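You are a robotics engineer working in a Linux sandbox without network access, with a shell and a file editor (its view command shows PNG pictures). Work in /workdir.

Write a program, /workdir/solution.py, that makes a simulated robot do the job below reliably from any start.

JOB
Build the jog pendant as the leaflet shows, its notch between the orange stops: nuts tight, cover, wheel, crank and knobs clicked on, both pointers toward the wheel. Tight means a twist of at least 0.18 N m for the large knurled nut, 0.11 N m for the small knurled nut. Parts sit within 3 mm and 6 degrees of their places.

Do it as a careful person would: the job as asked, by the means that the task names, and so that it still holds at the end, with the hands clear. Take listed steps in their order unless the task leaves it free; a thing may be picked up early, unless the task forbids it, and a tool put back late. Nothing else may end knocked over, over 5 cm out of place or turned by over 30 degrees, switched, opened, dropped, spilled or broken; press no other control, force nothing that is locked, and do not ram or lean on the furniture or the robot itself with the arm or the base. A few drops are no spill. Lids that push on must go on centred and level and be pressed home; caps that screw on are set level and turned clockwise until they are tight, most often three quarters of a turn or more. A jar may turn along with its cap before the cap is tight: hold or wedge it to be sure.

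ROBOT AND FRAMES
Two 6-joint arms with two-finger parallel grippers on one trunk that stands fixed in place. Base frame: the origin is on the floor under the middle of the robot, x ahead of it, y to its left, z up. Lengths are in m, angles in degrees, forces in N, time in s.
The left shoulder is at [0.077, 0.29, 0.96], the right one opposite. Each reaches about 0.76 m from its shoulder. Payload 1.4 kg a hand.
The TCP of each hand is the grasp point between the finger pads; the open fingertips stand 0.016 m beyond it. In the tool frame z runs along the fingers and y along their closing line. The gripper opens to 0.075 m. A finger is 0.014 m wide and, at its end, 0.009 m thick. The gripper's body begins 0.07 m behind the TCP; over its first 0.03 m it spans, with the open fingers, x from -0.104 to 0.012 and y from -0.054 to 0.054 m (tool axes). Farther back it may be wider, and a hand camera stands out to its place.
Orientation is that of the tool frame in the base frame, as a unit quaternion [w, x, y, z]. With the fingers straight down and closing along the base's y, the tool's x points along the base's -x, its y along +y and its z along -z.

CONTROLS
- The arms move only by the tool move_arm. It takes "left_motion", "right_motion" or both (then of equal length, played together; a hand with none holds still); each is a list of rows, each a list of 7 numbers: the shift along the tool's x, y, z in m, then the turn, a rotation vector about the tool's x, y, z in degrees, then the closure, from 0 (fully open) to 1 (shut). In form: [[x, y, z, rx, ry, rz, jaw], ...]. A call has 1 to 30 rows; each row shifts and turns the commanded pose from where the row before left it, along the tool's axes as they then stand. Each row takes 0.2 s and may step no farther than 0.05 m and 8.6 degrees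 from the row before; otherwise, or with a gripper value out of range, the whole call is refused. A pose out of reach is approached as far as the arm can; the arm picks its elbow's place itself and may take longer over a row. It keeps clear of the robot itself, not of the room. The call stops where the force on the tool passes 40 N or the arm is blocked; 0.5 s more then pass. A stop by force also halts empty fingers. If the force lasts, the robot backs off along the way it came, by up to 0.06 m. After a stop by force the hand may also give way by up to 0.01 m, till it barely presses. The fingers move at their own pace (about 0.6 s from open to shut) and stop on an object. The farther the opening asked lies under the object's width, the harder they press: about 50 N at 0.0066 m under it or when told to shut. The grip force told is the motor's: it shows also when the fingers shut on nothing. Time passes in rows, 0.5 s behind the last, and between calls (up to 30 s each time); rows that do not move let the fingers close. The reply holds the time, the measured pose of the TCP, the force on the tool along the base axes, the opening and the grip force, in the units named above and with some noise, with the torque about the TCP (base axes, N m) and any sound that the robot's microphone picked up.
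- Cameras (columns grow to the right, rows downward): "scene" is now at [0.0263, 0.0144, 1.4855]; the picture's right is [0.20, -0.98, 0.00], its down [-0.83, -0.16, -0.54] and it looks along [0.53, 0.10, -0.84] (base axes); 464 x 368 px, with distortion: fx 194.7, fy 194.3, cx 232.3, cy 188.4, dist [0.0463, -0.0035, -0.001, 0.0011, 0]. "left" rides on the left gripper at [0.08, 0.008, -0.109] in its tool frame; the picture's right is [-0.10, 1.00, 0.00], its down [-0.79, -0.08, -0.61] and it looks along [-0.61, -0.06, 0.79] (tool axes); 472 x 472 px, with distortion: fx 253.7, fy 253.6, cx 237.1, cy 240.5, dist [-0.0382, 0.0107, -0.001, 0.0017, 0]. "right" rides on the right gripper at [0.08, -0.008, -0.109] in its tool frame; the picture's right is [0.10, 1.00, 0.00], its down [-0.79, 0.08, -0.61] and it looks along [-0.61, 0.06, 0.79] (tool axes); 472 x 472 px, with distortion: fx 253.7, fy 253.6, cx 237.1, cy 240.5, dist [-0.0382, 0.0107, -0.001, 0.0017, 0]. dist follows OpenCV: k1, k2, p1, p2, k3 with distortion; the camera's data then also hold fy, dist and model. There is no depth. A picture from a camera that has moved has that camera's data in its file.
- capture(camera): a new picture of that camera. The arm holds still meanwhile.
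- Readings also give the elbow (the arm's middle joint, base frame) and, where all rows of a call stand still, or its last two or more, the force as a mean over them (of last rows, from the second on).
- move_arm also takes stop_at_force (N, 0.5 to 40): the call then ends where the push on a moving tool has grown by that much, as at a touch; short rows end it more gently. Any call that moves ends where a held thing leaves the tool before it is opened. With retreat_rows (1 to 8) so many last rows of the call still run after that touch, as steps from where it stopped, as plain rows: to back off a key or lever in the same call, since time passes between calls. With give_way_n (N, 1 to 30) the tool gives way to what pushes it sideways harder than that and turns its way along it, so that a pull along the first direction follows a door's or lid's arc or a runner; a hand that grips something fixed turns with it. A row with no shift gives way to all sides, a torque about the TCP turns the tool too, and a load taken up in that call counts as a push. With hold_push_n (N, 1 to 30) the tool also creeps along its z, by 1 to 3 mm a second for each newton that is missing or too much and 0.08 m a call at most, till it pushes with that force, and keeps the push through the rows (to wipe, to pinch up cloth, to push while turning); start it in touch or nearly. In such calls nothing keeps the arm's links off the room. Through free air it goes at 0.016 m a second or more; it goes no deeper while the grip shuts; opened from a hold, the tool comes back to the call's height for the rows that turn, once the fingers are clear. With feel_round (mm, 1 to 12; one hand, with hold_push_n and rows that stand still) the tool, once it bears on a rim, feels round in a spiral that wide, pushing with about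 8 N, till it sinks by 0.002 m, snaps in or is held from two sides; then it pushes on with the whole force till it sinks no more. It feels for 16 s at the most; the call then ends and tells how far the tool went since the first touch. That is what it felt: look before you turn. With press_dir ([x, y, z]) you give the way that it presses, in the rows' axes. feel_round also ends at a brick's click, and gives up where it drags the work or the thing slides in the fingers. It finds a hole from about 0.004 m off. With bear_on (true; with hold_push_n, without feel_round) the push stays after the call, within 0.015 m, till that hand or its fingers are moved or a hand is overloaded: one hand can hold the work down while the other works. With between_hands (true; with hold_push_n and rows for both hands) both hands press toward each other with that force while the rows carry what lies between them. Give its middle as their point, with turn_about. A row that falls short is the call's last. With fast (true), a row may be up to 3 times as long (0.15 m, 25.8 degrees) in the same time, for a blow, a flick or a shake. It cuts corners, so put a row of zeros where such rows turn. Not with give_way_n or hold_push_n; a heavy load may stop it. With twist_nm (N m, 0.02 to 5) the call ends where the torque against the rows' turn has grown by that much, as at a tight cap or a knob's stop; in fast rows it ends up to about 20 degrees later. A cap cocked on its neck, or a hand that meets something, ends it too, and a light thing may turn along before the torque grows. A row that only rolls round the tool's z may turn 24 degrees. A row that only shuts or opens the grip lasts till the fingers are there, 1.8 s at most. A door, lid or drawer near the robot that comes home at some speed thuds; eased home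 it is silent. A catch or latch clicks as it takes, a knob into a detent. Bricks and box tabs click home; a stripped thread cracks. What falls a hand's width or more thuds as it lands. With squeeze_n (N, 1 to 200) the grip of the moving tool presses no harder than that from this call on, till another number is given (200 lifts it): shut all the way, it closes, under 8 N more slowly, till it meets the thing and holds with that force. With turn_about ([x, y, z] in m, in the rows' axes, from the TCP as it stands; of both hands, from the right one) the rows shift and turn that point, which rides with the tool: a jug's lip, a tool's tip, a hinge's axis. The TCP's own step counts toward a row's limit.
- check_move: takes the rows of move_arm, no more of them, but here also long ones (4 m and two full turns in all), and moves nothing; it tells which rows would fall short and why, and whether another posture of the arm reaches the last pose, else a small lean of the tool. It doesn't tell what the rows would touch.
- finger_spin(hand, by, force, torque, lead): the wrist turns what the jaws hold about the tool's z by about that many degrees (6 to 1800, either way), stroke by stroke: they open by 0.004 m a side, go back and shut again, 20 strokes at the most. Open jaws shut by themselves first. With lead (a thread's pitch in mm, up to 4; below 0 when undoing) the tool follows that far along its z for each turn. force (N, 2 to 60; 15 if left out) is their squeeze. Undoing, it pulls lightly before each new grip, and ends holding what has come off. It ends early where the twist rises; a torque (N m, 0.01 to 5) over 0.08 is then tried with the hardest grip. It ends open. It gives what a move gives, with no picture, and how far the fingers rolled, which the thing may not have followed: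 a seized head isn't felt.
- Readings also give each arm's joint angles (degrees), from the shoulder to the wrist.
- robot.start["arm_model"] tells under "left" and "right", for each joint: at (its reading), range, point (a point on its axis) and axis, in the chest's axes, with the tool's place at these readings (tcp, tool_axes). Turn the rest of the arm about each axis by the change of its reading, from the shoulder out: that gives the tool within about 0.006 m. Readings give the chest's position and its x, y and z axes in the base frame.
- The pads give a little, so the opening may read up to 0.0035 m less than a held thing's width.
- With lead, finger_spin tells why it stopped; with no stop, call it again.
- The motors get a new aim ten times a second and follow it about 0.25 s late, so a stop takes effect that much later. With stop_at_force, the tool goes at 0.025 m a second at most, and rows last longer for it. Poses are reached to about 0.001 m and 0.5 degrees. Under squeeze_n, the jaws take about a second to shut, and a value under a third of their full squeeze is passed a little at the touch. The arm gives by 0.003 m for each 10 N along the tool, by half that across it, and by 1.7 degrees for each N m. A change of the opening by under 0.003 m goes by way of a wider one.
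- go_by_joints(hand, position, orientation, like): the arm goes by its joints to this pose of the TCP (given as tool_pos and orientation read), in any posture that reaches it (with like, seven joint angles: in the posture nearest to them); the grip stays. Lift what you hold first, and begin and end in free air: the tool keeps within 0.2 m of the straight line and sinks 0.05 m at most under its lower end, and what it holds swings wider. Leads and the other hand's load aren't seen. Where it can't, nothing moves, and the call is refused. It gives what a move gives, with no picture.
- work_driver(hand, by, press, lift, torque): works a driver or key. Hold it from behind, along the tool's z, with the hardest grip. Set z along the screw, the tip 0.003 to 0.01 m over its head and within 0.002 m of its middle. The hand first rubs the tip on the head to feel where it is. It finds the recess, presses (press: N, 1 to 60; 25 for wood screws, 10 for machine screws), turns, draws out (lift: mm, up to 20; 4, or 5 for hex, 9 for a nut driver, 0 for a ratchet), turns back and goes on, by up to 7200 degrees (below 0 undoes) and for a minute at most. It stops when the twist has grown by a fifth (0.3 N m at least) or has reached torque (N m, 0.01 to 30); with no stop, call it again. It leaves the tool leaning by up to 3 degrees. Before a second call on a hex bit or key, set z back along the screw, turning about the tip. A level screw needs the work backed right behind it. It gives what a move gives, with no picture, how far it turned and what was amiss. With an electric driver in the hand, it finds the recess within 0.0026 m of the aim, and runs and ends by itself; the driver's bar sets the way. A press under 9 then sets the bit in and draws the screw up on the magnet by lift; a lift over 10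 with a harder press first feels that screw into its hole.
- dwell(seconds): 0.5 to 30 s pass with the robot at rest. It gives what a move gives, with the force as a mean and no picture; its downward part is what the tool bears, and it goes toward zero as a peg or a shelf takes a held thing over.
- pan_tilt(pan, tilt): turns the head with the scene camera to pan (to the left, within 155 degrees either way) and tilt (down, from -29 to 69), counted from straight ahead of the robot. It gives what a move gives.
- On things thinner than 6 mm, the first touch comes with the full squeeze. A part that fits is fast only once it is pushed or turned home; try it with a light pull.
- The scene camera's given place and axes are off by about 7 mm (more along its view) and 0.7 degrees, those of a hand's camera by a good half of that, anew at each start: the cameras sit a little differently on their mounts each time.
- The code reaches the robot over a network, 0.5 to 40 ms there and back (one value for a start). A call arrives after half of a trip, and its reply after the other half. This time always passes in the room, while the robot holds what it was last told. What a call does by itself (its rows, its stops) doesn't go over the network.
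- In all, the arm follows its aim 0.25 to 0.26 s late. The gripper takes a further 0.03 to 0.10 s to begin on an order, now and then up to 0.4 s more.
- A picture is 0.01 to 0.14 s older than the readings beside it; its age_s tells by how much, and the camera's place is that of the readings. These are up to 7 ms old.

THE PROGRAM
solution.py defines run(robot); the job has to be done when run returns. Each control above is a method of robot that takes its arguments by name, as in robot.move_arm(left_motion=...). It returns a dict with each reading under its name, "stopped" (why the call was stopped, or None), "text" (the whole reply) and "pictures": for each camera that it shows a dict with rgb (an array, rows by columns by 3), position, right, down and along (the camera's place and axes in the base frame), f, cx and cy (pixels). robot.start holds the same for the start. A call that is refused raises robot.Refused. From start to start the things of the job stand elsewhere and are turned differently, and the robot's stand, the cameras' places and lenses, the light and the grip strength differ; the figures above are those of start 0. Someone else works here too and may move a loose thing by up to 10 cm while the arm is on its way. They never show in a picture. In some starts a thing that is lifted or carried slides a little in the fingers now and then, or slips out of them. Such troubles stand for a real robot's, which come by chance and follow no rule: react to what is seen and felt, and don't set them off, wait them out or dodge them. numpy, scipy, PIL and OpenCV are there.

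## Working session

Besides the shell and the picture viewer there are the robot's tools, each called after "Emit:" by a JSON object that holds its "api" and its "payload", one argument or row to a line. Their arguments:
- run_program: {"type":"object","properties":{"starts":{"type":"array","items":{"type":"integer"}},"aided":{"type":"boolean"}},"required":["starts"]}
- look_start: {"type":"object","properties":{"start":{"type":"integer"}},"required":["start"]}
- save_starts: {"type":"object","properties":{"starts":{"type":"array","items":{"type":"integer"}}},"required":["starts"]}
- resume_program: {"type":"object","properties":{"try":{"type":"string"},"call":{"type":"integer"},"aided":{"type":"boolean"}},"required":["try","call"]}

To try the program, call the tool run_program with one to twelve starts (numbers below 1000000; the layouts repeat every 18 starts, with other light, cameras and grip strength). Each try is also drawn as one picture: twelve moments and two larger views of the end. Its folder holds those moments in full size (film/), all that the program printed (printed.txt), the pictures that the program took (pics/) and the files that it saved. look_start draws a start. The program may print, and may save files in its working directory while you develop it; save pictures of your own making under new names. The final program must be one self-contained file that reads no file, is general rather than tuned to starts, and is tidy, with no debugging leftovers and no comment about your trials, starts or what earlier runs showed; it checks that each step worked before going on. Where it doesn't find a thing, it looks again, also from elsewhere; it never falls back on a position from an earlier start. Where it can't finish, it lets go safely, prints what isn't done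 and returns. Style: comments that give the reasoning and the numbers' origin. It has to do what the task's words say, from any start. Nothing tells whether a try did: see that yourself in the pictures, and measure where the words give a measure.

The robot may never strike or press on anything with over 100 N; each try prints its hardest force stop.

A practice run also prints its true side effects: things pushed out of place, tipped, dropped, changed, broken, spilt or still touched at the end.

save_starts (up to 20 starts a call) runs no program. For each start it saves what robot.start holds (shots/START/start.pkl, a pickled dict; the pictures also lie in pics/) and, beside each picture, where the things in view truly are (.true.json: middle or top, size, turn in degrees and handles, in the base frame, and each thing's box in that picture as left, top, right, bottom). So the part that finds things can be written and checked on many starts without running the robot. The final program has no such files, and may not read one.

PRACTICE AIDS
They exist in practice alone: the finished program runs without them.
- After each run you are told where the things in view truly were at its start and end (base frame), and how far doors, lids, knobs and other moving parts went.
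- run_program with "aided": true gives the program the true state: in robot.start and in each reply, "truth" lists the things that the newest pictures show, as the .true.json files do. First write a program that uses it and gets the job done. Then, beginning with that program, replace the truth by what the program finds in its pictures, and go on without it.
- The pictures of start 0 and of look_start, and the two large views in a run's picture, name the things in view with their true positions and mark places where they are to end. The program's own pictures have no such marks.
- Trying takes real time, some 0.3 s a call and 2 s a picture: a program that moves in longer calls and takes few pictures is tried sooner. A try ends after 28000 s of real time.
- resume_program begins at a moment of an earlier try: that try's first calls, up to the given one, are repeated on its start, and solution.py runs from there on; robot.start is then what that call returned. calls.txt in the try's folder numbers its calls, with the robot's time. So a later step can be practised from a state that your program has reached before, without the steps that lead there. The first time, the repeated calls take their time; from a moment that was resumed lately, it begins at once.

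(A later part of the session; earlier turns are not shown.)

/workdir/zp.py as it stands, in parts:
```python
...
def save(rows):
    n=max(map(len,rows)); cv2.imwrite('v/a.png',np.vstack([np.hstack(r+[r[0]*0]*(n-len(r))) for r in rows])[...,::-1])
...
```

Emit:
{"api": "run_program", "payload": {
  "starts": [52,53,54,55,56,57],
  "aided": false
}}

```text
start 52: the program ran to its end; ended at 2661 s after 1696 calls; force stops 0; side effects: none; picture: runs/039_start52/film.png
truly, at the start (base frame, m): back shell middle [0.407, 0.293, 0.749], turned -73.0 degrees; circuit board middle [0.392, 0.407, 0.763], turned 38.0 degrees; rotary switch middle [0.546, 0.508, 0.76], turned -21.0 degrees; rotary switch middle [0.578, 0.461, 0.76], turned -55.0 degrees; cable gland middle [0.327, 0.4, 0.747], turned -143.0 degrees; scale ring middle [0.37, -0.175, 0.743], turned 32.0 degrees; front cover middle [0.417, 0.051, 0.746], turned -85.0 degrees; large knurled nut middle [0.442, -0.03, 0.744], turned -84.0 degrees; hand wheel middle [0.515, -0.034, 0.747], turned -85.0 degrees; small knurled nut middle [0.467, -0.145, 0.744], turned -74.0 degrees; small knurled nut middle [0.459, -0.082, 0.744], turned 120.0 degrees; selector knob middle [0.562, 0.099, 0.748], turned -24.0 degrees; selector knob middle [0.561, 0.044, 0.748], turned -111.0 degrees; step knob middle [0.402, -0.559, 1.001], turned to -0.0 degrees (shut 0.0, open -90.0); axis knob middle [0.431, -0.556, 1.03], turned to -0.0 degrees (shut 0.0, open -135.0); handwheel pendant middle [0.46, -0.568, 1.022], turned -94.0 degrees
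truly, at the end (base frame, m): back shell middle [0.45, 0.18, 0.763], turned -90.0 degrees; cable gland middle [0.361, 0.18, 0.765], turned -90.0 degrees; scale ring middle [0.496, 0.179, 0.788], turned 141.0 degrees; front cover middle [0.45, 0.18, 0.779], turned -92.0 degrees; hand wheel middle [0.496, 0.179, 0.807], turned -92.0 degrees; crank handle middle [0.496, 0.164, 0.819], turned 102.0 degrees; small knurled nut middle [0.44, 0.181, 0.789], turned 23.0 degrees; small knurled nut middle [0.406, 0.182, 0.789], turned 155.0 degrees; selector knob middle [0.406, 0.182, 0.801], turned -91.0 degrees; selector knob middle [0.44, 0.181, 0.801], turned -91.0 degrees; board rest middle [0.425, 0.39, 0.748], turned -90.0 degrees; assembly cradle middle [0.45, 0.18, 0.752], turned -90.0 degrees; handwheel pendant middle [0.46, -0.568, 1.022], turned -94.0 degrees; crank block middle [0.38, -0.11, 0.747], turned -90.0 degrees; pendant cord middle [0.589, -0.437, 1.065]; ring peg middle [0.385, -0.025, 0.748], turned -90.0 degrees
truly, parts that move: step knob turns from 0 (shut) to -90 (open) degrees: -0 at the start, -0 to -0 on the way, -0 at the end; axis knob turns from 0 (shut) to -135 (open) degrees: -0 at the start, -0 to -0 on the way, -0 at the end
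Mishap: the right arm was stopped: out of reach.
Mishap: the gland does not go into its place.
Mishap: a part has sprung off.
Mishap: the knob is no longer where it was.
The pendant is built.

start 53: the program ran to its end; ended at 2374 s after 1514 calls; force stops 0; side effects: none; picture: runs/039_start53/film.png
truly, at the start (base frame, m): back shell middle [0.419, 0.231, 0.749], turned -89.0 degrees; circuit board middle [0.406, 0.377, 0.762], turned -110.0 degrees; round encoder middle [0.593, 0.229, 0.763], turned 74.0 degrees; rotary switch middle [0.63, 0.293, 0.76], turned -44.0 degrees; cable gland middle [0.342, 0.423, 0.747], turned 144.0 degrees; scale ring middle [0.446, -0.052, 0.743], turned 16.0 degrees; front cover middle [0.427, 0.02, 0.746], turned -88.0 degrees; large knurled nut middle [0.481, -0.063, 0.747], turned -81.0 degrees; hand wheel middle [0.593, 0.05, 0.747], turned -84.0 degrees; crank handle middle [0.504, -0.119, 0.753], turned -73.0 degrees; small knurled nut middle [0.465, -0.168, 0.744], turned 41.0 degrees; small knurled nut middle [0.58, -0.112, 0.744], turned -106.0 degrees; selector knob middle [0.54, 0.034, 0.748], turned 62.0 degrees; selector knob middle [0.576, -0.022, 0.748], turned -87.0 degrees; board rest middle [0.425, 0.332, 0.748], turned -92.0 degrees; handwheel pendant middle [0.46, -0.618, 1.022], turned -94.0 degrees
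truly, at the end (base frame, m): back shell middle [0.45, 0.13, 0.763], turned -90.0 degrees; cable gland middle [0.361, 0.13, 0.765], turned -90.0 degrees; scale ring middle [0.497, 0.13, 0.788], turned 30.0 degrees; front cover middle [0.45, 0.13, 0.779], turned -91.0 degrees; large knurled nut middle [0.496, 0.13, 0.795], turned -62.0 degrees; hand wheel middle [0.496, 0.13, 0.807], turned -91.0 degrees; crank handle middle [0.496, 0.115, 0.819], turned -43.0 degrees; small knurled nut middle [0.44, 0.13, 0.789], turned 59.0 degrees; small knurled nut middle [0.406, 0.131, 0.789], turned -72.0 degrees; selector knob middle [0.406, 0.131, 0.801], turned -90.0 degrees; selector knob middle [0.44, 0.13, 0.801], turned -89.0 degrees; board rest middle [0.425, 0.332, 0.748], turned -92.0 degrees; crank block middle [0.38, -0.16, 0.747], turned -90.0 degrees; assembly cradle middle [0.45, 0.13, 0.752], turned -90.0 degrees; ring peg middle [0.385, -0.075, 0.748], turned -90.0 degrees; pendant cord middle [0.589, -0.487, 1.065]
The pendant is built.

start 54: the program ran to its end; ended at 2566 s after 1675 calls; force stops 0; side effects: none; picture: runs/039_start54/film.png
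truly, at the start (base frame, m): back shell middle [0.497, 0.197, 0.749], turned -94.0 degrees; circuit board middle [0.616, 0.274, 0.749], turned 23.0 degrees; round encoder middle [0.598, 0.035, 0.763], turned -24.0 degrees; rotary switch middle [0.663, 0.052, 0.76], turned -23.0 degrees; rotary switch middle [0.478, 0.364, 0.76], turned -60.0 degrees; cable gland middle [0.423, 0.379, 0.747], turned 69.0 degrees; scale ring middle [0.393, -0.11, 0.745], turned -97.0 degrees; front cover middle [0.448, -0.022, 0.746], turned -87.0 degrees; large knurled nut middle [0.429, -0.113, 0.748], turned 62.0 degrees; hand wheel middle [0.513, -0.101, 0.747], turned -82.0 degrees; small knurled nut middle [0.462, -0.16, 0.744], turned -20.0 degrees; small knurled nut middle [0.533, -0.179, 0.744], turned -121.0 degrees; selector knob middle [0.561, -0.014, 0.748], turned -85.0 degrees; selector knob middle [0.661, 0.006, 0.748], turned -90.0 degrees; assembly cradle middle [0.45, 0.08, 0.752], turned -90.0 degrees; handwheel pendant middle [0.46, -0.668, 1.022], turned -94.0 degrees
truly, at the end (base frame, m): back shell middle [0.45, 0.08, 0.763], turned -90.0 degrees; cable gland middle [0.361, 0.08, 0.765], turned -90.0 degrees; scale ring middle [0.496, 0.08, 0.788], turned -32.0 degrees; front cover middle [0.45, 0.08, 0.779], turned -90.0 degrees; large knurled nut middle [0.496, 0.08, 0.795], turned 14.0 degrees; hand wheel middle [0.496, 0.08, 0.807], turned -88.0 degrees; crank handle middle [0.496, 0.065, 0.819], turned 168.0 degrees; small knurled nut middle [0.406, 0.08, 0.789], turned 10.0 degrees; small knurled nut middle [0.44, 0.08, 0.789], turned -83.0 degrees; selector knob middle [0.406, 0.08, 0.801], turned -89.0 degrees; selector knob middle [0.44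, 0.08, 0.801], turned -89.0 degrees; board rest middle [0.425, 0.29, 0.748], turned -90.0 degrees; crank block middle [0.38, -0.21, 0.747], turned -90.0 degrees; ring peg middle [0.363, -0.138, 0.748], turned -76.0 degrees; assembly cradle middle [0.45, 0.08, 0.752], turned -90.0 degrees; pendant cord middle [0.589, -0.537, 1.065]
Mishap: the back shell is no longer where it was.
Mishap: the fingers are not round the knob.
Mishap: the knob is no longer where it was.
The pendant is built.

start 55: the program ran to its end; ended at 2933 s after 1919 calls; force stops 0; side effects: none; picture: runs/039_start55/film.png
truly, at the start (base frame, m): back shell middle [0.447, 0.16, 0.749], turned -92.0 degrees; circuit board middle [0.407, 0.379, 0.749], turned -96.0 degrees; round encoder middle [0.577, 0.355, 0.763], turned 45.0 degrees; rotary switch middle [0.615, 0.25, 0.76], turned 113.0 degrees; cable gland middle [0.586, 0.181, 0.747], turned 9.0 degrees; scale ring middle [0.377, -0.298, 0.75], turned -162.0 degrees; front cover middle [0.419, -0.071, 0.746], turned -89.0 degrees; large knurled nut middle [0.534, -0.072, 0.744], turned 126.0 degrees; hand wheel middle [0.544, -0.162, 0.747], turned -93.0 degrees; crank handle middle [0.438, -0.229, 0.753], turned -153.0 degrees; small knurled nut middle [0.48, -0.251, 0.744], turned -54.0 degrees; small knurled nut middle [0.437, -0.143, 0.744], turned 173.0 degrees; selector knob middle [0.595, -0.041, 0.748], turned -173.0 degrees; selector knob middle [0.485, -0.147, 0.748], turned 54.0 degrees; ring peg middle [0.385, -0.175, 0.748], turned -90.0 degrees; crank block middle [0.375, -0.254, 0.747], turned -80.0 degrees
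truly, at the end (base frame, m): back shell middle [0.45, 0.03, 0.763], turned -90.0 degrees; cable gland middle [0.361, 0.03, 0.765], turned -90.0 degrees; scale ring middle [0.496, 0.03, 0.788], turned 48.0 degrees; front cover middle [0.45, 0.03, 0.779], turned -90.0 degrees; large knurled nut middle [0.496, 0.03, 0.795], turned 116.0 degrees; hand wheel middle [0.496, 0.03, 0.807], turned -92.0 degrees; crank handle middle [0.496, 0.015, 0.819], turned -165.0 degrees; small knurled nut middle [0.44, 0.03, 0.789], turned -2.0 degrees; small knurled nut middle [0.406, 0.03, 0.789], turned -129.0 degrees; selector knob middle [0.406, 0.03, 0.801], turned -91.0 degrees; selector knob middle [0.44, 0.03, 0.801], turned -89.0 degrees; crank block middle [0.375, -0.254, 0.747], turned -80.0 degrees; board rest middle [0.425, 0.24, 0.748], turned -90.0 degrees; ring peg middle [0.385, -0.175, 0.748], turned -90.0 degrees; assembly cradle middle [0.45, 0.03, 0.752], turned -90.0 degrees; pendant cord middle [0.589, -0.587, 1.065]
Mishap: the gland does not go into its place.
Mishap: the gland does not go into its place.
Mishap: the gland does not go into its place.
Mishap: the fingers did not get the large nut.
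The pendant is built.

start 56: the program ran to its end; ended at 2252 s after 1414 calls; force stops 0; side effects: none; picture: runs/039_start56/film.png
truly, at the start (base frame, m): back shell middle [0.465, 0.484, 0.749], turned -85.0 degrees; circuit board middle [0.567, 0.36, 0.749], turned 3.0 degrees; round encoder middle [0.474, 0.24, 0.763], turned 128.0 degrees; rotary switch middle [0.451, 0.411, 0.76], turned 67.0 degrees; rotary switch middle [0.59, 0.097, 0.76], turned -68.0 degrees; cable gland middle [0.299, 0.213, 0.747], turned 88.0 degrees; scale ring middle [0.338, -0.198, 0.754], turned -50.0 degrees; front cover middle [0.383, 0.008, 0.746], turned -90.0 degrees; large knurled nut middle [0.388, -0.108, 0.744], turned -119.0 degrees; hand wheel middle [0.534, -0.089, 0.747], turned -91.0 degrees; crank handle middle [0.274, 0.098, 0.753], turned 39.0 degrees; small knurled nut middle [0.447, -0.112, 0.744], turned -103.0 degrees; small knurled nut middle [0.418, -0.051, 0.744], turned -84.0 degrees; selector knob middle [0.532, 0.062, 0.748], turned -129.0 degrees; selector knob middle [0.589, -0.016, 0.748], turned -77.0 degrees; pendant cord middle [0.539, -0.487, 1.065]
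truly, at the end (base frame, m): back shell middle [0.4, 0.13, 0.763], turned -90.0 degrees; cable gland middle [0.311, 0.13, 0.765], turned -90.0 degrees; scale ring middle [0.446, 0.13, 0.788], turned -36.0 degrees; front cover middle [0.4, 0.13, 0.779], turned -89.0 degrees; hand wheel middle [0.446, 0.131, 0.807], turned -91.0 degrees; crank handle middle [0.446, 0.115, 0.819], turned 70.0 degrees; small knurled nut middle [0.39, 0.13, 0.789], turned -82.0 degrees; small knurled nut middle [0.356, 0.13, 0.789], turned -58.0 degrees; selector knob middle [0.356, 0.13, 0.801], turned -89.0 degrees; selector knob middle [0.39, 0.13, 0.801], turned -89.0 degrees; board rest middle [0.375, 0.34, 0.748], turned -90.0 degrees; crank block middle [0.358, -0.218, 0.747], turned -94.0 degrees; assembly cradle middle [0.4, 0.13, 0.752], turned -90.0 degrees; ring peg middle [0.335, -0.075, 0.748], turned -90.0 degrees; pendant cord middle [0.539, -0.487, 1.065]
Mishap: the fingers have slipped off the small nut.
The pendant is built.

start 57: the program ran to its end; ended at 2620 s after 1395 calls; force stops 0; side effects: none; picture: runs/039_start57/film.png
truly, at the start (base frame, m): back shell middle [0.511, 0.278, 0.749], turned -91.0 degrees; circuit board middle [0.446, 0.39, 0.765], turned -117.0 degrees; rotary switch middle [0.442, 0.53, 0.76], turned 92.0 degrees; rotary switch middle [0.584, 0.444, 0.76], turned -179.0 degrees; cable gland middle [0.583, 0.156, 0.747], turned -3.0 degrees; scale ring middle [0.354, -0.17, 0.743], turned 130.0 degrees; front cover middle [0.415, 0.084, 0.746], turned -90.0 degrees; large knurled nut middle [0.461, -0.061, 0.744], turned -79.0 degrees; hand wheel middle [0.533, -0.012, 0.747], turned -117.0 degrees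; crank handle middle [0.354, 0.029, 0.753], turned 39.0 degrees; small knurled nut middle [0.428, -0.111, 0.744], turned -84.0 degrees; small knurled nut middle [0.532, -0.107, 0.744], turned 138.0 degrees; selector knob middle [0.536, 0.084, 0.748], turned -82.0 degrees; selector knob middle [0.577, 0.045, 0.748], turned -94.0 degrees; step knob middle [0.402, -0.559, 1.001], turned to -0.0 degrees (shut 0.0, open -90.0); axis knob middle [0.431, -0.556, 1.03], turned to -0.0 degrees (shut 0.0, open -135.0)
truly, at the end (base frame, m): back shell middle [0.45, 0.18, 0.763], turned -90.0 degrees; cable gland middle [0.361, 0.18, 0.765], turned -90.0 degrees; scale ring middle [0.354, -0.17, 0.743], turned 130.0 degrees; front cover middle [0.451, 0.178, 0.79], turned -93.0 degrees; large knurled nut middle [0.461, -0.061, 0.744], turned -79.0 degrees; hand wheel middle [0.533, -0.012, 0.747], turned -117.0 degrees; crank handle middle [0.354, 0.029, 0.753], turned 39.0 degrees; small knurled nut middle [0.428, -0.111, 0.744], turned -84.0 degrees; small knurled nut middle [0.532, -0.107, 0.744], turned 138.0 degrees; selector knob middle [0.536, 0.084, 0.748], turned -82.0 degrees; selector knob middle [0.577, 0.045, 0.748], turned -94.0 degrees; step knob middle [0.402, -0.559, 1.001], turned to -0.0 degrees (shut 0.0, open -90.0); axis knob middle [0.431, -0.556, 1.03], turned to -0.0 degrees (shut 0.0, open -135.0); assembly cradle middle [0.45, 0.18, 0.752], turned -90.0 degrees; handwheel pendant middle [0.46, -0.568, 1.022], turned -94.0 degrees; board rest middle [0.462, 0.409, 0.748], turned -105.0 degrees
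truly, parts that move: step knob turns from 0 (shut) to -90 (open) degrees: -0 at the start, -0 to -0 on the way, -0 at the end; axis knob turns from 0 (shut) to -135 (open) degrees: -0 at the start, -0 to -0 on the way, -0 at the end
Mishap: the right arm was stopped: out of reach.
Mishap: the gland does not go into its place.
Mishap: the left arm was stopped: stopped in row 8 (left hand): the held thing left the tool; the commanded pose is now the measured one.
Mishap: the rotary switch was not found.
Mishap: the rotary switch was not found.
Mishap: the rotary switch was not found.
Mishap: the rotary switch was not found.
Mishap: the rotary switch was not found.
Mishap: the rotary switch was not found.
Mishap: the rotary switch was not found.
Mishap: the rotary switch was not found.
Mishap: the rotary switch was not found.
Stopped, because the rotary switch was not found.
Not done: near switch, far switch, encoder, gland, cover, ring, near nut, far nut, large nut, wheel, near knob, far knob, crank.
```

```bash
cd /workdir && grep -n -i -E "left the tool" runs/039_start57/calls.txt | cut -c1-250; wc -l runs/039_start57/calls.txt; head -3 runs/039_start57/calls.txt | cut -c1-250; N=$(grep -n -i "left the tool" runs/039_start57/calls.txt | head -1 | cut -d: -f1); sed -n "$((N-14)),$((N+22))p" runs/039_start57/calls.txt | cut -c1-200; ls runs/039_start57/pics/*.png | wc -l
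```

```text
1395 runs/039_start57/calls.txt
1 2.0 s move_arm
2 4.2 s move_arm
3 4.2 s capture
531sed: invalid option -- '1'
Usage: sed [OPTION]... {script-only-if-no-other-script} [input-file]...

  -n, --quiet, --silent
                 suppress automatic printing of pattern space
      --debug
                 annotate program execution
  -e script, --expression=script
                 add the script to the commands to be executed
  -f script-file, --file=script-file
                 add the contents of script-file to the commands to be executed
  --follow-symlinks
                 follow symlinks when processing in place
  -i[SUFFIX], --in-place[=SUFFIX]
                 edit files in place (makes backup if SUFFIX supplied)
  -l N, --line-length=N
                 specify the desired line-wrap length for the 'l' command
  --posix
                 disable all GNU extensions.
  -E, -r, --regexp-extended
                 use extended regular expressions in the script
                 (for portability use POSIX -E).
  -s, --separate
                 consider files as separate rather than as a single,
                 continuous long stream.
      --sandbox
                 operate in sandbox mode (disable e/r/w commands).
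  -u, --unbuffered
                 load minimal amounts of data from the input files and flush
                 the output buffers more often
  -z, --null-data
                 separate lines by NUL characters
      --help     display this help and exit
      --version  output version information and exit

If no -e, --expression, -f, or --file option is given, then the first
non-option argument is taken as the sed script to interpret.  All
remaining arguments are names of input files; if no input files are
specified, then the standard input is read.

GNU sed home page: <https://www.gnu.org/software/sed/>.
General help using GNU software: <https://www.gnu.org/gethelp/>.
```

```bash
cd /workdir && sed -n '/^def examine/,/^def eyelet_turn/p' solution.py; sed -n '/^def upheld/,/^def /p' solution.py | head -30; sed -n '/    def grips/,/    def /p;/    def follow/,/    def trace/p' solution.py
```

```text
def examine(views, kind, guess, bodies=(), reach=12.0, thorough=False):
    """The Thing of this kind that the views show near the guess: on the mat, or else propped up.

    A thorough look tries more poses, and takes the bodies for all that the thing could be propped on.
    """
    def best_of(poses, prior, tries=3, search=4):
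        skin = kind.skin if kind.may_lean or thorough else None
        fit = locate(views, kind.shape, poses, prior, reach, bodies, tries, search=search, skin=skin)
        if 0.15 < fit.quality < 0.45 and any(view.slack(guess[:3, 3]) > 1 for view in views[1:]):       # they may disagree
            alone = locate(views[:1], kind.shape, poses if prior is FLAT else [fit.T], prior, reach, bodies, skin=skin)
            alone.quality -= 0.07
            fit = max(fit, alone, key=lambda fit: fit.quality)
        if prior is PROPPED:
            skin = apply(fit.T, kind.skin)
            afloat = (tilt_of(fit.T) > 5 or skin[:, 2].min() > 3) and sunk(skin, bodies, mat=False) < -4
            # A large thing may hide its prop, and the ring often does.
            fit.quality -= 0.015 + thorough * afloat * (0 if kind is RING else 0.04 if kind.radius > 25 else 0.15)
        return fit

    def turns_of(T):
        if kind.turn == 0 and tilt_of(T) < 45:
            return [T]
        yaws = np.arange(0, kind.turn if tilt_of(T) < 45 else 360, 180 if kind.radius > 50 else 15)
        return [turned(kind, T, Z * (yaw + d)) for yaw in yaws for d in ((-4, 0, 4) if kind.radius > 50 else (0,))]

    def best():
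        return max([flat] + propped, key=lambda fit: fit.quality)

    flat, propped = best_of(turns_of(levelled(kind, guess)), FLAT), []
    if not lies_flat(kind, guess):
        propped.append(best_of([guess] if kind.may_lean or thorough else turns_of(guess), PROPPED))
    if best().quality > 0.15 and (kind.may_lean or thorough and best().quality < 0.5) and tilt_of(flat.T) < 45:
        base = best().T if best().quality > 0.3 else guess
        level = pose(base[:3, 3], yaw=yaw_of(base))
        leant = [T for flip in range(0, 181 if kind.radius > 50 and thorough else 1, 180)
                 for T in leaning(kind, level @ pose(yaw=flip), 50 if thorough else 36)]
        propped.append(best_of([shifted(on_mat(kind, level), Z * z) for z in (8, 13, 17)], PROPPED))
        propped.append(best_of([on_mat(kind, T) for T in leant] + leant * int(level[2, 3] > 10), PROPPED, 5, search=6))
    # What seems to lie a little inside its support is nearer to the camera than it looks.
    fit = best()
    nearer = unit(views[0].eye - fit.T[:3, 3]) * np.clip(sunk(apply(fit.T, kind.skin), bodies), 0, 3) * (fit is not flat)
    return Thing(kind, shifted(fit.T, nearer), fit.quality)


def mat_round(views, thing, bodies):
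    """The share of the thing's outline beside which the mat shows."""
    halo, shows = halo_of(thing.corners, 0), []
    for view in views:
        seen = view.sees(halo, bodies, [thing.body])
        shows += list(sample(view.colour("mat"), view.pixels(halo)[None])[0, seen] / 255)
    return (np.sum(shows) + 1) / (len(shows) + 2)


def best_views(views, kind, T, bodies, count, least=0.45):
    """The views that show most of the thing, and at least that share of it: near ones, from different sides."""
    spots = apply(T, np.vstack([spots for _, spots in kind.shape.paints] + [kind.shape.points[::7]]))
    rays = np.array([view.eye - T[:3, 3] for view in views])
    shares, distances = np.array([view.sees(spots, bodies).mean() for view in views]), np.linalg.norm(rays, axis=1)
    worth = shares ** 3 / distances * (shares >= least) * (distances < 400)
    worth[worth < worth.max() / 3], chosen = 0, []
    while len(chosen) < count and worth.any():
        chosen.append(worth.argmax())
        worth *= np.minimum(1, np.linalg.norm(unit(rays) - unit(rays[chosen[-1]]), axis=1) / 0.4)
    return [views[k] for k in chosen]


def identify(plan, wanted, known, floors=(0,)):
    """The things of the wanted kinds (a kind is listed once for each) that the plan's views show at these heights."""
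    found, wanted, candidates, bodies = [], list(wanted), [], [thing.body for thing in known]

    def judge(kind, T, thorough=False):
        views = best_views(plan.views, kind, T, bodies, 2)
        thing = examine(views, kind, T, bodies, thorough=thorough) if views else Thing(kind, T)
        # A real thing has some mat round it, unlike its drawing on the leaflet or a patch of a larger thing.
        thing.quality *= min(1.0, 0.6 + mat_round(views, thing, bodies) + 0.4 * thorough * (thing.middle[2] > 25))
        thing.quality -= 0.07 * bool(kind.roll)     # the toppled kinds have fewer colours to tell them by
        return thing

    def upheld(thing):
        """What leans steeply on nothing is a drawing on the sloping leaflet. At first no prop is known yet."""
        skin, props = apply(thing.T, thing.kind.skin), [other for other in known if other.corners[:, 2].max() > thing.middle[2] - 4]
        return not thing.kind.may_lean or tilt_of(thing.T) < (20 if len(known) > 1 else 33) or \
            any(other.kind.shape.distance(apply(inv(other.T), skin)).min() < 6 for other in props)

    # At first all parts stand upright; what is sought later may have fallen.
    for kind in [kind for part in dict.fromkeys(wanted) for kind in [part] + part.falls * (len(known) > 1)]:
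        guesses = [T for floor, stance in itertools.product(floors, kind.stances)
                   for T in plan.proposals(kind, shifted(stance, Z * floor), wanted.count(kind.part) + 3)]
        judged = [judge(kind, T) for T in guesses if len(floors) > 1 or not any(map(Thing(kind, T).clashes, known))]
        judged = sorted(filter(upheld, judged), key=lambda thing: -thing.quality)
        if len(floors) > 1 and kind.grips:      # it is a stray, which may lie anyhow
            judged = [judge(kind, thing.T, True) for thing in judged[:3] if thing.quality > 0.15]
        candidates += filter(upheld, judged)
    for thing in sorted(candidates, key=lambda thing: -thing.quality):
        if thing.quality > 0.36 and thing.kind.part in wanted and not any(map(thing.clashes, known + found)):
            wanted.remove(thing.kind.part)
            found.append(thing)
    return found


def pointer_turn(view, T):
    """The turn that lays a blurred white triangle best on the knob's pointer, whose edges are too short to fit."""
    rim = view.pixels(apply(T, [rot(Z * angle) @ (7.2, 0, 15.8) for angle in range(0, 360, 15)]))
    top = cv2.fillConvexPoly(np.zeros(view.image.shape[:2], np.uint8), np.int32(rim.round()), 1) > 0
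    uv, (red, _, blue) = np.argwhere(top)[:, ::-1], view.image[top].T
    whiteness = red / (blue + 1)

    def misfit(move):
        corners = view.pixels(apply(T @ pose((*move[:2], 0), yaw=move[2]), POINTER))
        inward = unit(np.roll(corners, -1, axis=0) - corners)[:, ::-1] * (-1, 1)
        inside = ndtr(((uv[:, None] - corners) * inward).sum(axis=2) / 1.1)      # the lens blurs by 1.1 px
        triangle = np.maximum(inside[:, 0] + inside[:, 1] - 1, 0) * inside[:, 2]
        terms = np.c_[triangle, np.ones(len(uv)), uv - uv.mean(axis=0)]
        weights = np.linalg.lstsq(terms, whiteness, rcond=None)[0]
        return terms @ (np.maximum(weights[0], 0), *weights[1:]) - whiteness

    start = min((vec(0, 0, yaw) for yaw in range(-180, 180, 15)), key=lambda move: misfit(move).var())
    fit = least_squares(misfit, start, x_scale=(1, 1, 10), max_nfev=20)
    return fit.x[2] if fit.fun.var() < 0.35 * whiteness.var() else None


def eyelet_turn(view, T):
    def follow(self, poses, pace, **options):
        """Play rows through the true poses."""
        rows = []
        for goal in poses:
            target = self.within_reach(goal, 12)[1]
            rows += self.rows_between(self.command, target, pace)
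            self.command = target
        stopped = self.send(rows, **options)
        if stopped:
            raise (Trouble if "left the tool" in stopped else Bump)(f"the {self.side} arm was stopped: {stopped}")

    def trace(self, poses, **options):
    def grips(self):
        return self.span == 0 and self.width is not None and self.opening() > self.width / 2 - 1.5

    def jaws(self, span, **options):
    def follow_assembly(self, view):
        """The shell has 0.7 mm of play in the cradle; see where it is now, with all that is in it."""
        parts = [thing for thing in self.things if thing.fixed and thing is not self.cradle]
        if parts and view.anchored:
            fit = fit_edges([view], [thing.body for thing in parts], pose(), spread(0.2, 0.2, 0.01, 0.01, 0.01, 0.1),
                            self.bodies(*parts), 3)
            middle = apply(fit.T, self.seated["shell"].T[:3, 3]) * (1, 1, 0)
            for thing in parts:
                thing.T = shifted(fit.T @ thing.T, np.clip(middle, -0.7, 0.7) - middle)

    def offset(self, arm, seat, turn):
        """Take a picture, and tell the nudge that would bring the held part to its seat."""
        view = self.look(arm)
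        self.blind = self.blind + 1 if self.check_hold(arm, view) < 0.25 else 0
        if self.blind > 3:
            self.blind = 0
            raise Trouble(f"the {seat.name} no longer shows where the fingers held it")
        self.follow_assembly(view)
        return gap(self.place_of(seat) @ pose(yaw=turn), arm.held.T)

    def press(self, arm, most, lean=(0, 0), done=lambda: False):
        """Bear down harder step by step, leaning sideways, till it is done or pushes with the most; then ease off."""
        step, count = np.r_[lean, -4], 0
        while count < most / 1.5 and arm.push() < most and not done():
            arm.creep(step * (count < 3, count < 3, 1))
            count += 1
        arm.creep(-step * (min(count, 3), min(count, 3), count), pace=5)

    def insert(self, seat, errand, turn, clicked):
        """Take the held part to its seat and put it in, lifting it and aiming anew as long as it is caught on a ledge.

        The heights are those commanded. The arm is soft: it bears down with 0.5 N for each mm that it is held up.
        """
        arm, ledge, height, hops, presses, aim = errand.arm, seat.entry, seat.entry + 12, 0, 0, np.zeros(6)

        def measure():
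            return self.offset(arm, seat, turn)

        self.travel(arm, shifted(errand.goal, Z * height) @ inv(arm.hold))
        sight = arm.tool()[:3, :3] @ unit(apply(arm.hold, seat.kind.middle) - arm.mount[:3, 3])
        doubt = Doubt(sight, 0.6 if seat.kind.radius > 40 else 1.4)
        for _ in range(20):
            last_aim, aim = aim, np.r_[doubt.aim(), 0, 0, 0]
            if hops % 4 == 0:
                height = ledge + 3 - self.descend(arm, lambda: measure() + aim, height, ledge + 3, arm.hold)[2]
            else:       # half of where it has landed is chance
                mend = 0.5 * (miss + last_aim) + aim - last_aim
                arm.creep(mend * (1, 1, 0, 1, 1, 1) + (0, 0, 2, 0, 0, 0), -Z * 7, about=arm.hold)
                height = ledge + 3
            arm.creep(Z * (ledge - 4 - height), pace=1)
            # It is lowered till it is held up; but over a ledge that is much lower, it is aimed anew first.
            height, floor = ledge - 4, max([-7] + [lower + 3 for lower in seat.ledges if lower < ledge - 15])
            while True:
                step = 8.5 if height - floor > 11.5 else height - floor
                arm.creep(-Z * step)
                height, miss = height - step, measure()
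                held_up = -miss[2] > height + 6.5
                if held_up or height < floor + 0.1:
                    break
            if floor > 0 and not held_up:
                ledge, hops = floor - 3, 0
                continue
            hops += 1
            chance, stand = doubt.landed(-miss[:3], seat.ledges)
            inside = stand < min(seat.ledges) - 2
            if seat.clicks and inside and not clicked():
                self.press(arm, 16, done=clicked)
                presses += 1
            elif not seat.clicks and seat.parent in ("cradle", "shell", "board") and \
                    (inside or hops % 3 == 0) and (chance < 0.9 or seat.entry < 6):
                # On a chamfer, a harder push that leans toward the seat slides it in. On a low rim, a part that is
                # nearer to the camera than it seems looks as if it were home, so the push leans that way as well.
                # The loose switches and encoder would tip under such a push on what goes over them.
                self.press(arm, 10, 2 * unit(miss[:2] + doubt.aim()[:2] + 0.6 * unit(sight[:2])))
                before, miss = miss, measure()
                if miss[2] > before[2] + 1.2:
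                    chance, stand = doubt.landed(-miss[:3], seat.ledges)
            # A click can go unheard, and a part that is fast would lift the pendant. So one that seems home after the
            # full push is left there; mend() then sees to it.
            if clicked() or (inside and chance > 0.3 if seat.clicks else chance > 0.75):
                return
            if presses > 3:
                break
            ledge = min([top for top in seat.ledges if top > stand - 2.5], default=seat.entry)
            ledge = max(top for top in seat.ledges if top < ledge + 5)
            pops = self.link.pops
            arm.creep(Z * (ledge + 8 - height))
            if self.link.pops > pops or presses and arm.push() < -3.5:      # it is fast after all
                arm.creep(-Z * (ledge + 8 - height))
                return
            height = ledge + 8
        raise Trouble(f"the {seat.name} does not go into its place")

    def two_views(self, arm, target):
        """A picture from where the hand is, and one from well round to the side."""
        first = self.look(arm)
        turn = wrap(yaw_of(arm.tool() @ pose(yaw=180)) - arm.bearing(target))
        return [first] + self.look_at(arm, target, 185, [turn - 70 if turn > 0 else turn + 70], above=12)

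    def measure_seated(self, views, thing, place):
        """The thing's pose as the views show it near its place, as a miss, and how well they show it."""
        if not views:
            raise Trouble(f"the {thing.kind.name} cannot be looked at")
        self.follow_assembly(views[-1])
        thing.T = place
        quality = self.refit(views[::-1], thing, spread(2, 2, 3, 4, 4, 4), 4).quality
        thing.T = trued(views, thing, self.bodies(thing))
        return gap(thing.T, place), quality

    def accept(self, seat, thing, miss, anyhow=False):
        """Count the thing as fitted, if it misses its seat by no more than a picture may err; tells whether it does."""
        if seat.screws:     # a nut's glints hide its tilt and make it seem up to 2 mm higher
            sits = np.linalg.norm(miss[:2]) < 2.4 and -1.8 <= miss[2] < 3.3
        else:
            sits = np.linalg.norm(miss[:2]) < 2 and miss[2] < 2.8 and np.linalg.norm(miss[3:5]) < 7 and \
                (abs(miss[5]) < 5 or not seat.kind.turn)
< truncated lines 255-344 >
...s first laid down somewhere handier."""
        for relays in range(6):
            thing = self.fetch(seat.kind)
            riders, beside = self.neighbours(thing)
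            if self.clear_away(riders):
                continue
            if riders and self.mishaps < 3:     # in the end it is lifted all the same, and what lies on it slides off
                raise Trouble(f"the {riders[0].kind.name} lies on the {seat.kind.name}")
            if thing.kind.roll:
                if self.roll_over(thing) or self.clear_away(beside):
                    return
                break
            planner, place = Planner(self, thing), self.place_of(seat)
            if (seat.screws or seat.clicks) and self.accept(seat, thing, gap(thing.T, place)):
                return      # once on its thread or catch, it would lift the whole pendant
            task = [(0, place @ pose(yaw=yaw)) for yaw in range(0, 360, seat.kind.turn or 15)], seat.entry + 12, seat.stiffness
            errand = planner.best(*task)
            if errand is None or errand.cost > seat.patience + 6 * relays:
                plan = planner.swivel if seat.kind is CRANK else planner.detour     # it can't be stood up on its thin pin
                detour = plan(self.nearer_arm(place[:3, 3]), *task)
                if detour and (errand is None or detour.cost + 2 < errand.cost):
                    self.shift(thing, detour)
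                    continue
            if errand:
                self.pick(thing, errand)
                self.fit(seat, errand)
                return
            if not self.clear_away(beside):
                break
        raise Trouble(f"no arm can take the {seat.kind.name} to its place")

    # --- The nuts

    THREAD = 3.0        # a nut slides down to this far above its end, and the pitch is 1 mm
    STROKE = 40.0       # each way; farther round, a finger would meet the neighbouring nut
    LOOSE = 14.0        # the fingers open by this for the swing back, in which the hand strays by up to 5 mm

    def wrench(self, seat, foot):
        """The arm that best turns a nut there, and its grip for each yaw from the middle of its strokes."""
        options, free = [], 32 if seat.kind is LARGE_NUT else 8       # the small nuts are each other's neighbours
        for arm, lean, middle in itertools.product(self.arms, (15, 22, 30), range(-free, free + 1, 8)):
            grip = functools.partial(nut_grip, foot, middle, lean)
            joints = [arm.solve(grip(self.STROKE * k / 2)) for k in range(-2, 3)]
            if all(q is not None for q in joints):
                cost = abs(middle) / free + (lean - 15) / 5 + max(0, 55 - min(q[2] for q in joints)) / 4
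                options.append((cost + self.misgivings(arm, grip(self.STROKE)) / 2, arm, grip))
        if not options:
            raise Trouble("no arm can turn the nut")
        return min(options, key=lambda option: option[0])[1:]

    @contextlib.contextmanager
    def gripping(self, arm, nut, squeeze):
        """Hold the nut for a stroke. What the hand felt only counts if the nut was still in the fingers at its end."""
        width = 2 * nut.kind.radius
        arm.jaws(0, squeeze_n=squeeze)
        if abs(arm.opening() - width) > 3:
            raise Trouble(f"the fingers did not get the {nut.kind.name}")
        yield
        if abs(arm.opening() - width) > 3:
            raise Trouble(f"the fingers have slipped off the {nut.kind.name}")
        arm.jaws(width + self.LOOSE, squeeze_n=200)

    def pull(self, arm, grip, yaw):
        """Pull the held nut on till the wrist reads 0.48 N m; returns the last yaw and the highest reading.

        That much twist would wrench the cover off, so the hand bears down with 10 N meanwhile. It stiffens
        by up to 0.1 N m a degree at the thread's end, hence the small steps.
        """
        most, pressed = 0.0, -Z * 20
        arm.follow([shifted(grip(yaw), pressed)], 2.5)
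        while yaw > -5 and most < 0.48 and not self.sprung():
            step = 2.5 if arm.twist() < 0.22 else 1.5
            arm.trace([shifted(grip(yaw - step * share / 3), pressed) for share in (1, 2, 3)])
            yaw, most = yaw - step, max(most, arm.twist())
        arm.follow([shifted(grip(yaw + 3), pressed), grip(yaw + 3)], 4)
        return yaw + 3, most

    def tighten(self, seat):
        """Run the nut down its thread by strokes of the wrist, and pull it tight."""
        nut, foot = self.seated[seat.name], self.place_of(seat)[:3, 3] - Z * self.THREAD
        (arm, free_grip), yaw, trim = self.wrench(seat, foot), self.STROKE, np.zeros(3)
        progress = self.nuts.setdefault(seat.name, Progress(seat.kind))

        def grip(yaw):
            return shifted(free_grip(yaw), trim)

        def measure(rise=0.0):
            self.look(arm)
            return gap(shifted(free_grip(yaw), Z * rise), arm.tool())

        def line_up(start, within, rise=0.0):
            """Swing the open hand back to the start of a stroke, and centre it on the nut."""
            nonlocal yaw, trim
            if abs(yaw - start) > 1:
                arm.trace([grip(yaw + share * (start - yaw)) for share in (0.1, 0.3, 0.55, 0.78, 0.93, 1)], fast=True)
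            yaw = start
            for _ in range(3):
                miss = measure(rise)[:3]
                trim = np.clip(trim + 0.3 * miss, -4, 5)
                if np.linalg.norm(miss) < within:
                    break
                arm.follow([shifted(grip(yaw), share * miss) for share in (0.7, 0)], 2.5)

        def stands_high(views):
            """Whether the views show more than two of the thread's three turns still to go."""
            down = shifted(self.place_of(seat), -Z * self.THREAD)
            miss, quality = self.measure_seated(views, nut, down)
            nut.T = down
            return quality > 0.25 and miss[2] > 2

        self.open_to(arm, 2 * nut.kind.radius + self.LOOSE)
        self.travel(arm, shifted(grip(yaw), Z * 25))
        self.descend(arm, measure, 25, 15)
        arm.creep(-Z * 15)
        for _ in range(36):
            nut.T = shifted(self.place_of(seat), -Z * min(self.THREAD, progress.turned / 400))
            if progress.tight:
                break
            if progress.snug and progress.large:
                line_up(25, 2.2, rise=1.5)      # so that the fingertips do not rub on the ring
                with self.gripping(arm, nut, 50):
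                    yaw, most = self.pull(arm, grip, yaw)
                progress.note_pull(most)
            else:
                # The last part is turned slowly: the arm runs on for 0.3 s after a stop.
                yaws = np.linspace(30, -30, 31) if progress.ending else np.linspace(self.STROKE, -self.STROKE, 11)
                squeeze, twist = progress.stroke()
                line_up(yaws[0], 3 if progress.ending else 4.5)
                with self.gripping(arm, nut, squeeze):
                    stopped = "torque" in str(arm.trace([grip(each) for each in yaws[1:]], twist_nm=twist))
                    angle = gap(grip(yaw), arm.aimed())[5]
                progress.note_stroke(angle, stopped)
                yaw -= angle
            if self.sprung():
                raise Trouble("a part has sprung off")
        else:
            if not progress.proofs:     # it has not caught its thread, and has to be put on anew
                del self.nuts[seat.name]
                self.unseat([seat])
            raise Trouble(f"the {seat.name} does not get tight")
        arm.creep(Z * 22)
        if stands_high(self.two_views(arm, foot)) and stands_high(self.look_at(arm, foot, 215, (-45, 0, 45))):
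            del self.nuts[seat.name]
            raise Trouble(f"the {seat.name} is not down")
        self.tight.add(seat.name)

    # --- Checking and mending

    def amiss(self, seats):
        """Look the pendant over from three sides; returns those of the seats whose parts do not show in their places."""
        views, faulty = self.look_at(self.nearer_arm(Z), Z * 50, 215, (-45, 0, 45)), []
        for seat in seats:
            thing, place = self.seated[seat.name], shifted(self.place_of(seat), -Z * self.THREAD * (seat.name in self.tight))
            if seat.kind.turn < 360:
                place = pose(place[:3, 3], yaw=yaw_of(thing.T))
            miss, quality = self.measure_seated(views, thing, place)
            least = 0.15 if seat.kind is WHEEL and "crank" in self.seated else 0.36     # the crank hides the brass eyelet
            if quality < least or np.linalg.norm(miss[:2]) > 3 or abs(miss[2]) > 4 or abs(miss[5]) > 6:
                faulty.append(seat)
            else:
                thing.T = seat.resting(place, thing.T)
        return faulty

    def unseat(self, seats):
        for seat in seats:
            self.seated.pop(seat.name).fixed = False

    def visit(self, thing, grasps, width, opening):
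        """Bring a hand to the easiest of these poses in the frame of a part of the pendant; returns the arm."""
        planner = Planner(self, thing)
        efforts = [(planner.effort(arm, thing.T @ grasp, width, (2,), 40), arm, thing.T @ grasp)
                   for grasp in grasps for arm in self.arms]
        efforts = [(effort[0], arm, tool) for effort, arm, tool in efforts if effort]
        if not efforts:
            raise Trouble(f"no arm can get at the {thing.kind.name}")
        arm, tool = min(efforts, key=lambda effort: effort[0])[1:]
        self.open_to(arm, opening)
        self.travel(arm, shifted(tool, Z * 30))
        self.descend(arm, lambda: self.look(arm) and gap(tool, arm.tool()), 30, 22)
        arm.creep(-Z * 22)
        return arm

    def sprung(self):
        """Whether fewer parts have been heard to click on, and not to spring off again, than ought to be fast."""
        return self.link.snaps + self.unheard - self.link.pops < sum(seat.clicks for seat in SEATS if seat.name in self.seated)

    def mend(self):
        """A part is not known to be fast. Fit it anew if it has left its place; else press all clicked parts on again."""
        parts = [seat for seat in SEATS if seat.clicks and seat.name in self.seated]
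        cover, tops = self.seated["cover"], parts[1:]
        free = tops if "ring" in self.seated else parts     # under the ring, the cover cannot be taken off
        self.unseat(self.amiss(free) if free else [])
        targets = [(self.seated[seat.name], [0], [0]) for seat in tops if seat.name in self.seated]
        for thing, xs, ys in targets + [(cover, xs, (-22, 0, 22)) for xs in ((10, -27), (-27, -64))]:
            if self.sprung():
                arm = self.visit(thing, [hand_pose(spot, yaw, lean) @ pose(-Z * TIP) for lean in (0, 15)
                                         for spot in grid(xs, ys, [thing.kind.height + 1]) for yaw in range(-90, 91, 45)], 0, 0)
                arm.creep(-Z * 25)
                arm.creep(Z * 35)
        self.mendings = self.mendings + 1 if self.sprung() else 0
        if self.mendings >= 2 and not self.amiss(parts):    # all are in place, and none gives way to a push
            self.mendings, self.unheard = 0, self.unheard + 1
        elif self.mendings:
            for x in (-30, 30) if not tops else ():      # gripping cover and shell at once squares them for the next try
                arm = self.visit(cover, [hand_pose((x, 0, -6), 0, lean) @ pose(-Z * TIP) for lean in (0, 15, 30)], 58, 70)
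                arm.jaws(0, squeeze_n=20)
                arm.jaws(70, squeeze_n=200)
            raise Trouble("a part was pressed home without a click")

    # --- The whole

    def let_go(self):
        """After a mishap: set down what a hand still holds, and note what it has lost."""
        for arm in self.arms:
            thing = arm.held
            with contextlib.suppress(Trouble):      # where it can't go straight up, it travels from where it is
                if arm.push() > 6:
                    self.ease_off(arm)
                if thing and arm.grips():
                    arm.creep(Z * 25)
            if thing and arm.grips():
                planner = Planner(self, thing)
                errand = planner.onward(arm, planner.free_places(self.arms[0])) or planner.onward(arm, planner.free_places(arm))
                if errand:
                    self.put_down(errand)
                    continue
            if thing:
                thing.T, arm.held = arm.tool() @ arm.hold, None
                self.lose(thing)
            arm.jaws(max(arm.span, min(arm.opening() + 8, FULL_OPENING)), squeeze_n=200)

    def attempt(self, step, *arguments):
        """Do the step, starting it afresh after each mishap."""
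        for self.mishaps in range(10):
            try:
                if self.mishaps:
                    self.let_go()
                return step(*arguments)
            except Trouble as trouble:
                print(f"Mishap: {trouble}.")
                last_trouble = trouble
                if self.last_goal:
                    self.shunned.append((*self.last_goal, 8 if isinstance(trouble, Bump) else 2))
        raise last_trouble

    def undone(self):
        return [seat for seat in SEATS if seat.name not in (self.tight if seat.screws else self.seated)]

    def advance(self):
        """Do what is due next."""
        if self.sprung():
            return self.mend()
        if self.mishaps and [seat.kind for seat in self.undone()[:1]] == [COVER]:       # what is under it may be in its way
            self.unseat(self.amiss(SEATS[2:6]))
        for seat in self.undone()[:1]:
            (self.tighten if seat.name in self.seated else self.mount)(seat)

    def build(self):
        """Go through the leaflet's steps; returns the seats whose parts look wrong in the end."""
        self.attempt(self.find_cradle)
        self.attempt(self.survey)
        for _ in range(3 * len(SEATS)):
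            if self.undone() or self.sprung():
                self.attempt(self.advance)
        return self.attempt(self.amiss, [seat for seat in SEATS if seat.name in self.seated and seat.clicks])

    def leave(self):
        """Set down what is held and take the hands away, as far as that can be done."""
        with contextlib.suppress(Trouble):
            self.attempt(self.let_go)
        for arm in self.arms:
            with contextlib.suppress(Trouble):
                self.attempt(self.park, arm)


def run(robot):
    job, faulty = Job(robot), []
    try:
        faulty = job.build()
    except Trouble as trouble:
        print(f"Stopped, because {trouble}.")
    finally:
        job.leave()
    if job.undone():
        print("Not done: " + ", ".join(seat.name for seat in job.undone()) + ".")
    if faulty:
        print("Fitted, but not seen in the right place: " + ", ".join(seat.name for seat in faulty) + ".")
    if job.unheard:
        print("A part was pressed home and is seen in its place, but its click was not heard.")
    if not job.undone() and not faulty:
        print("The pendant is built.")
```

```bash
cd /workdir && python3 - <<'E'
from PIL import Image, ImageDraw
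import glob,re
fs=sorted(glob.glob('runs/039_start57/pics/*_[lr]*.png'),key=lambda f:int(re.findall(r'/(\d+)_',f)[-1]))
fs=[f for f in fs if 640<=int(re.findall(r'/(\d+)_',f)[-1])<=1000]
fs=fs[::max(1,len(fs)//40)][:40]
W=Image.new('RGB',(8*190,5*190))
for i,f in enumerate(fs):
    im=Image.open(f).convert('RGB').resize((190,190)); ImageDraw.Draw(im).text((2,2),f.split('/')[-1][:-4],fill=(255,255,0)); W.paste(im,(i%8*190,i//8*190))
W.save('v/a.png')
E
```

```text
(no output)
```

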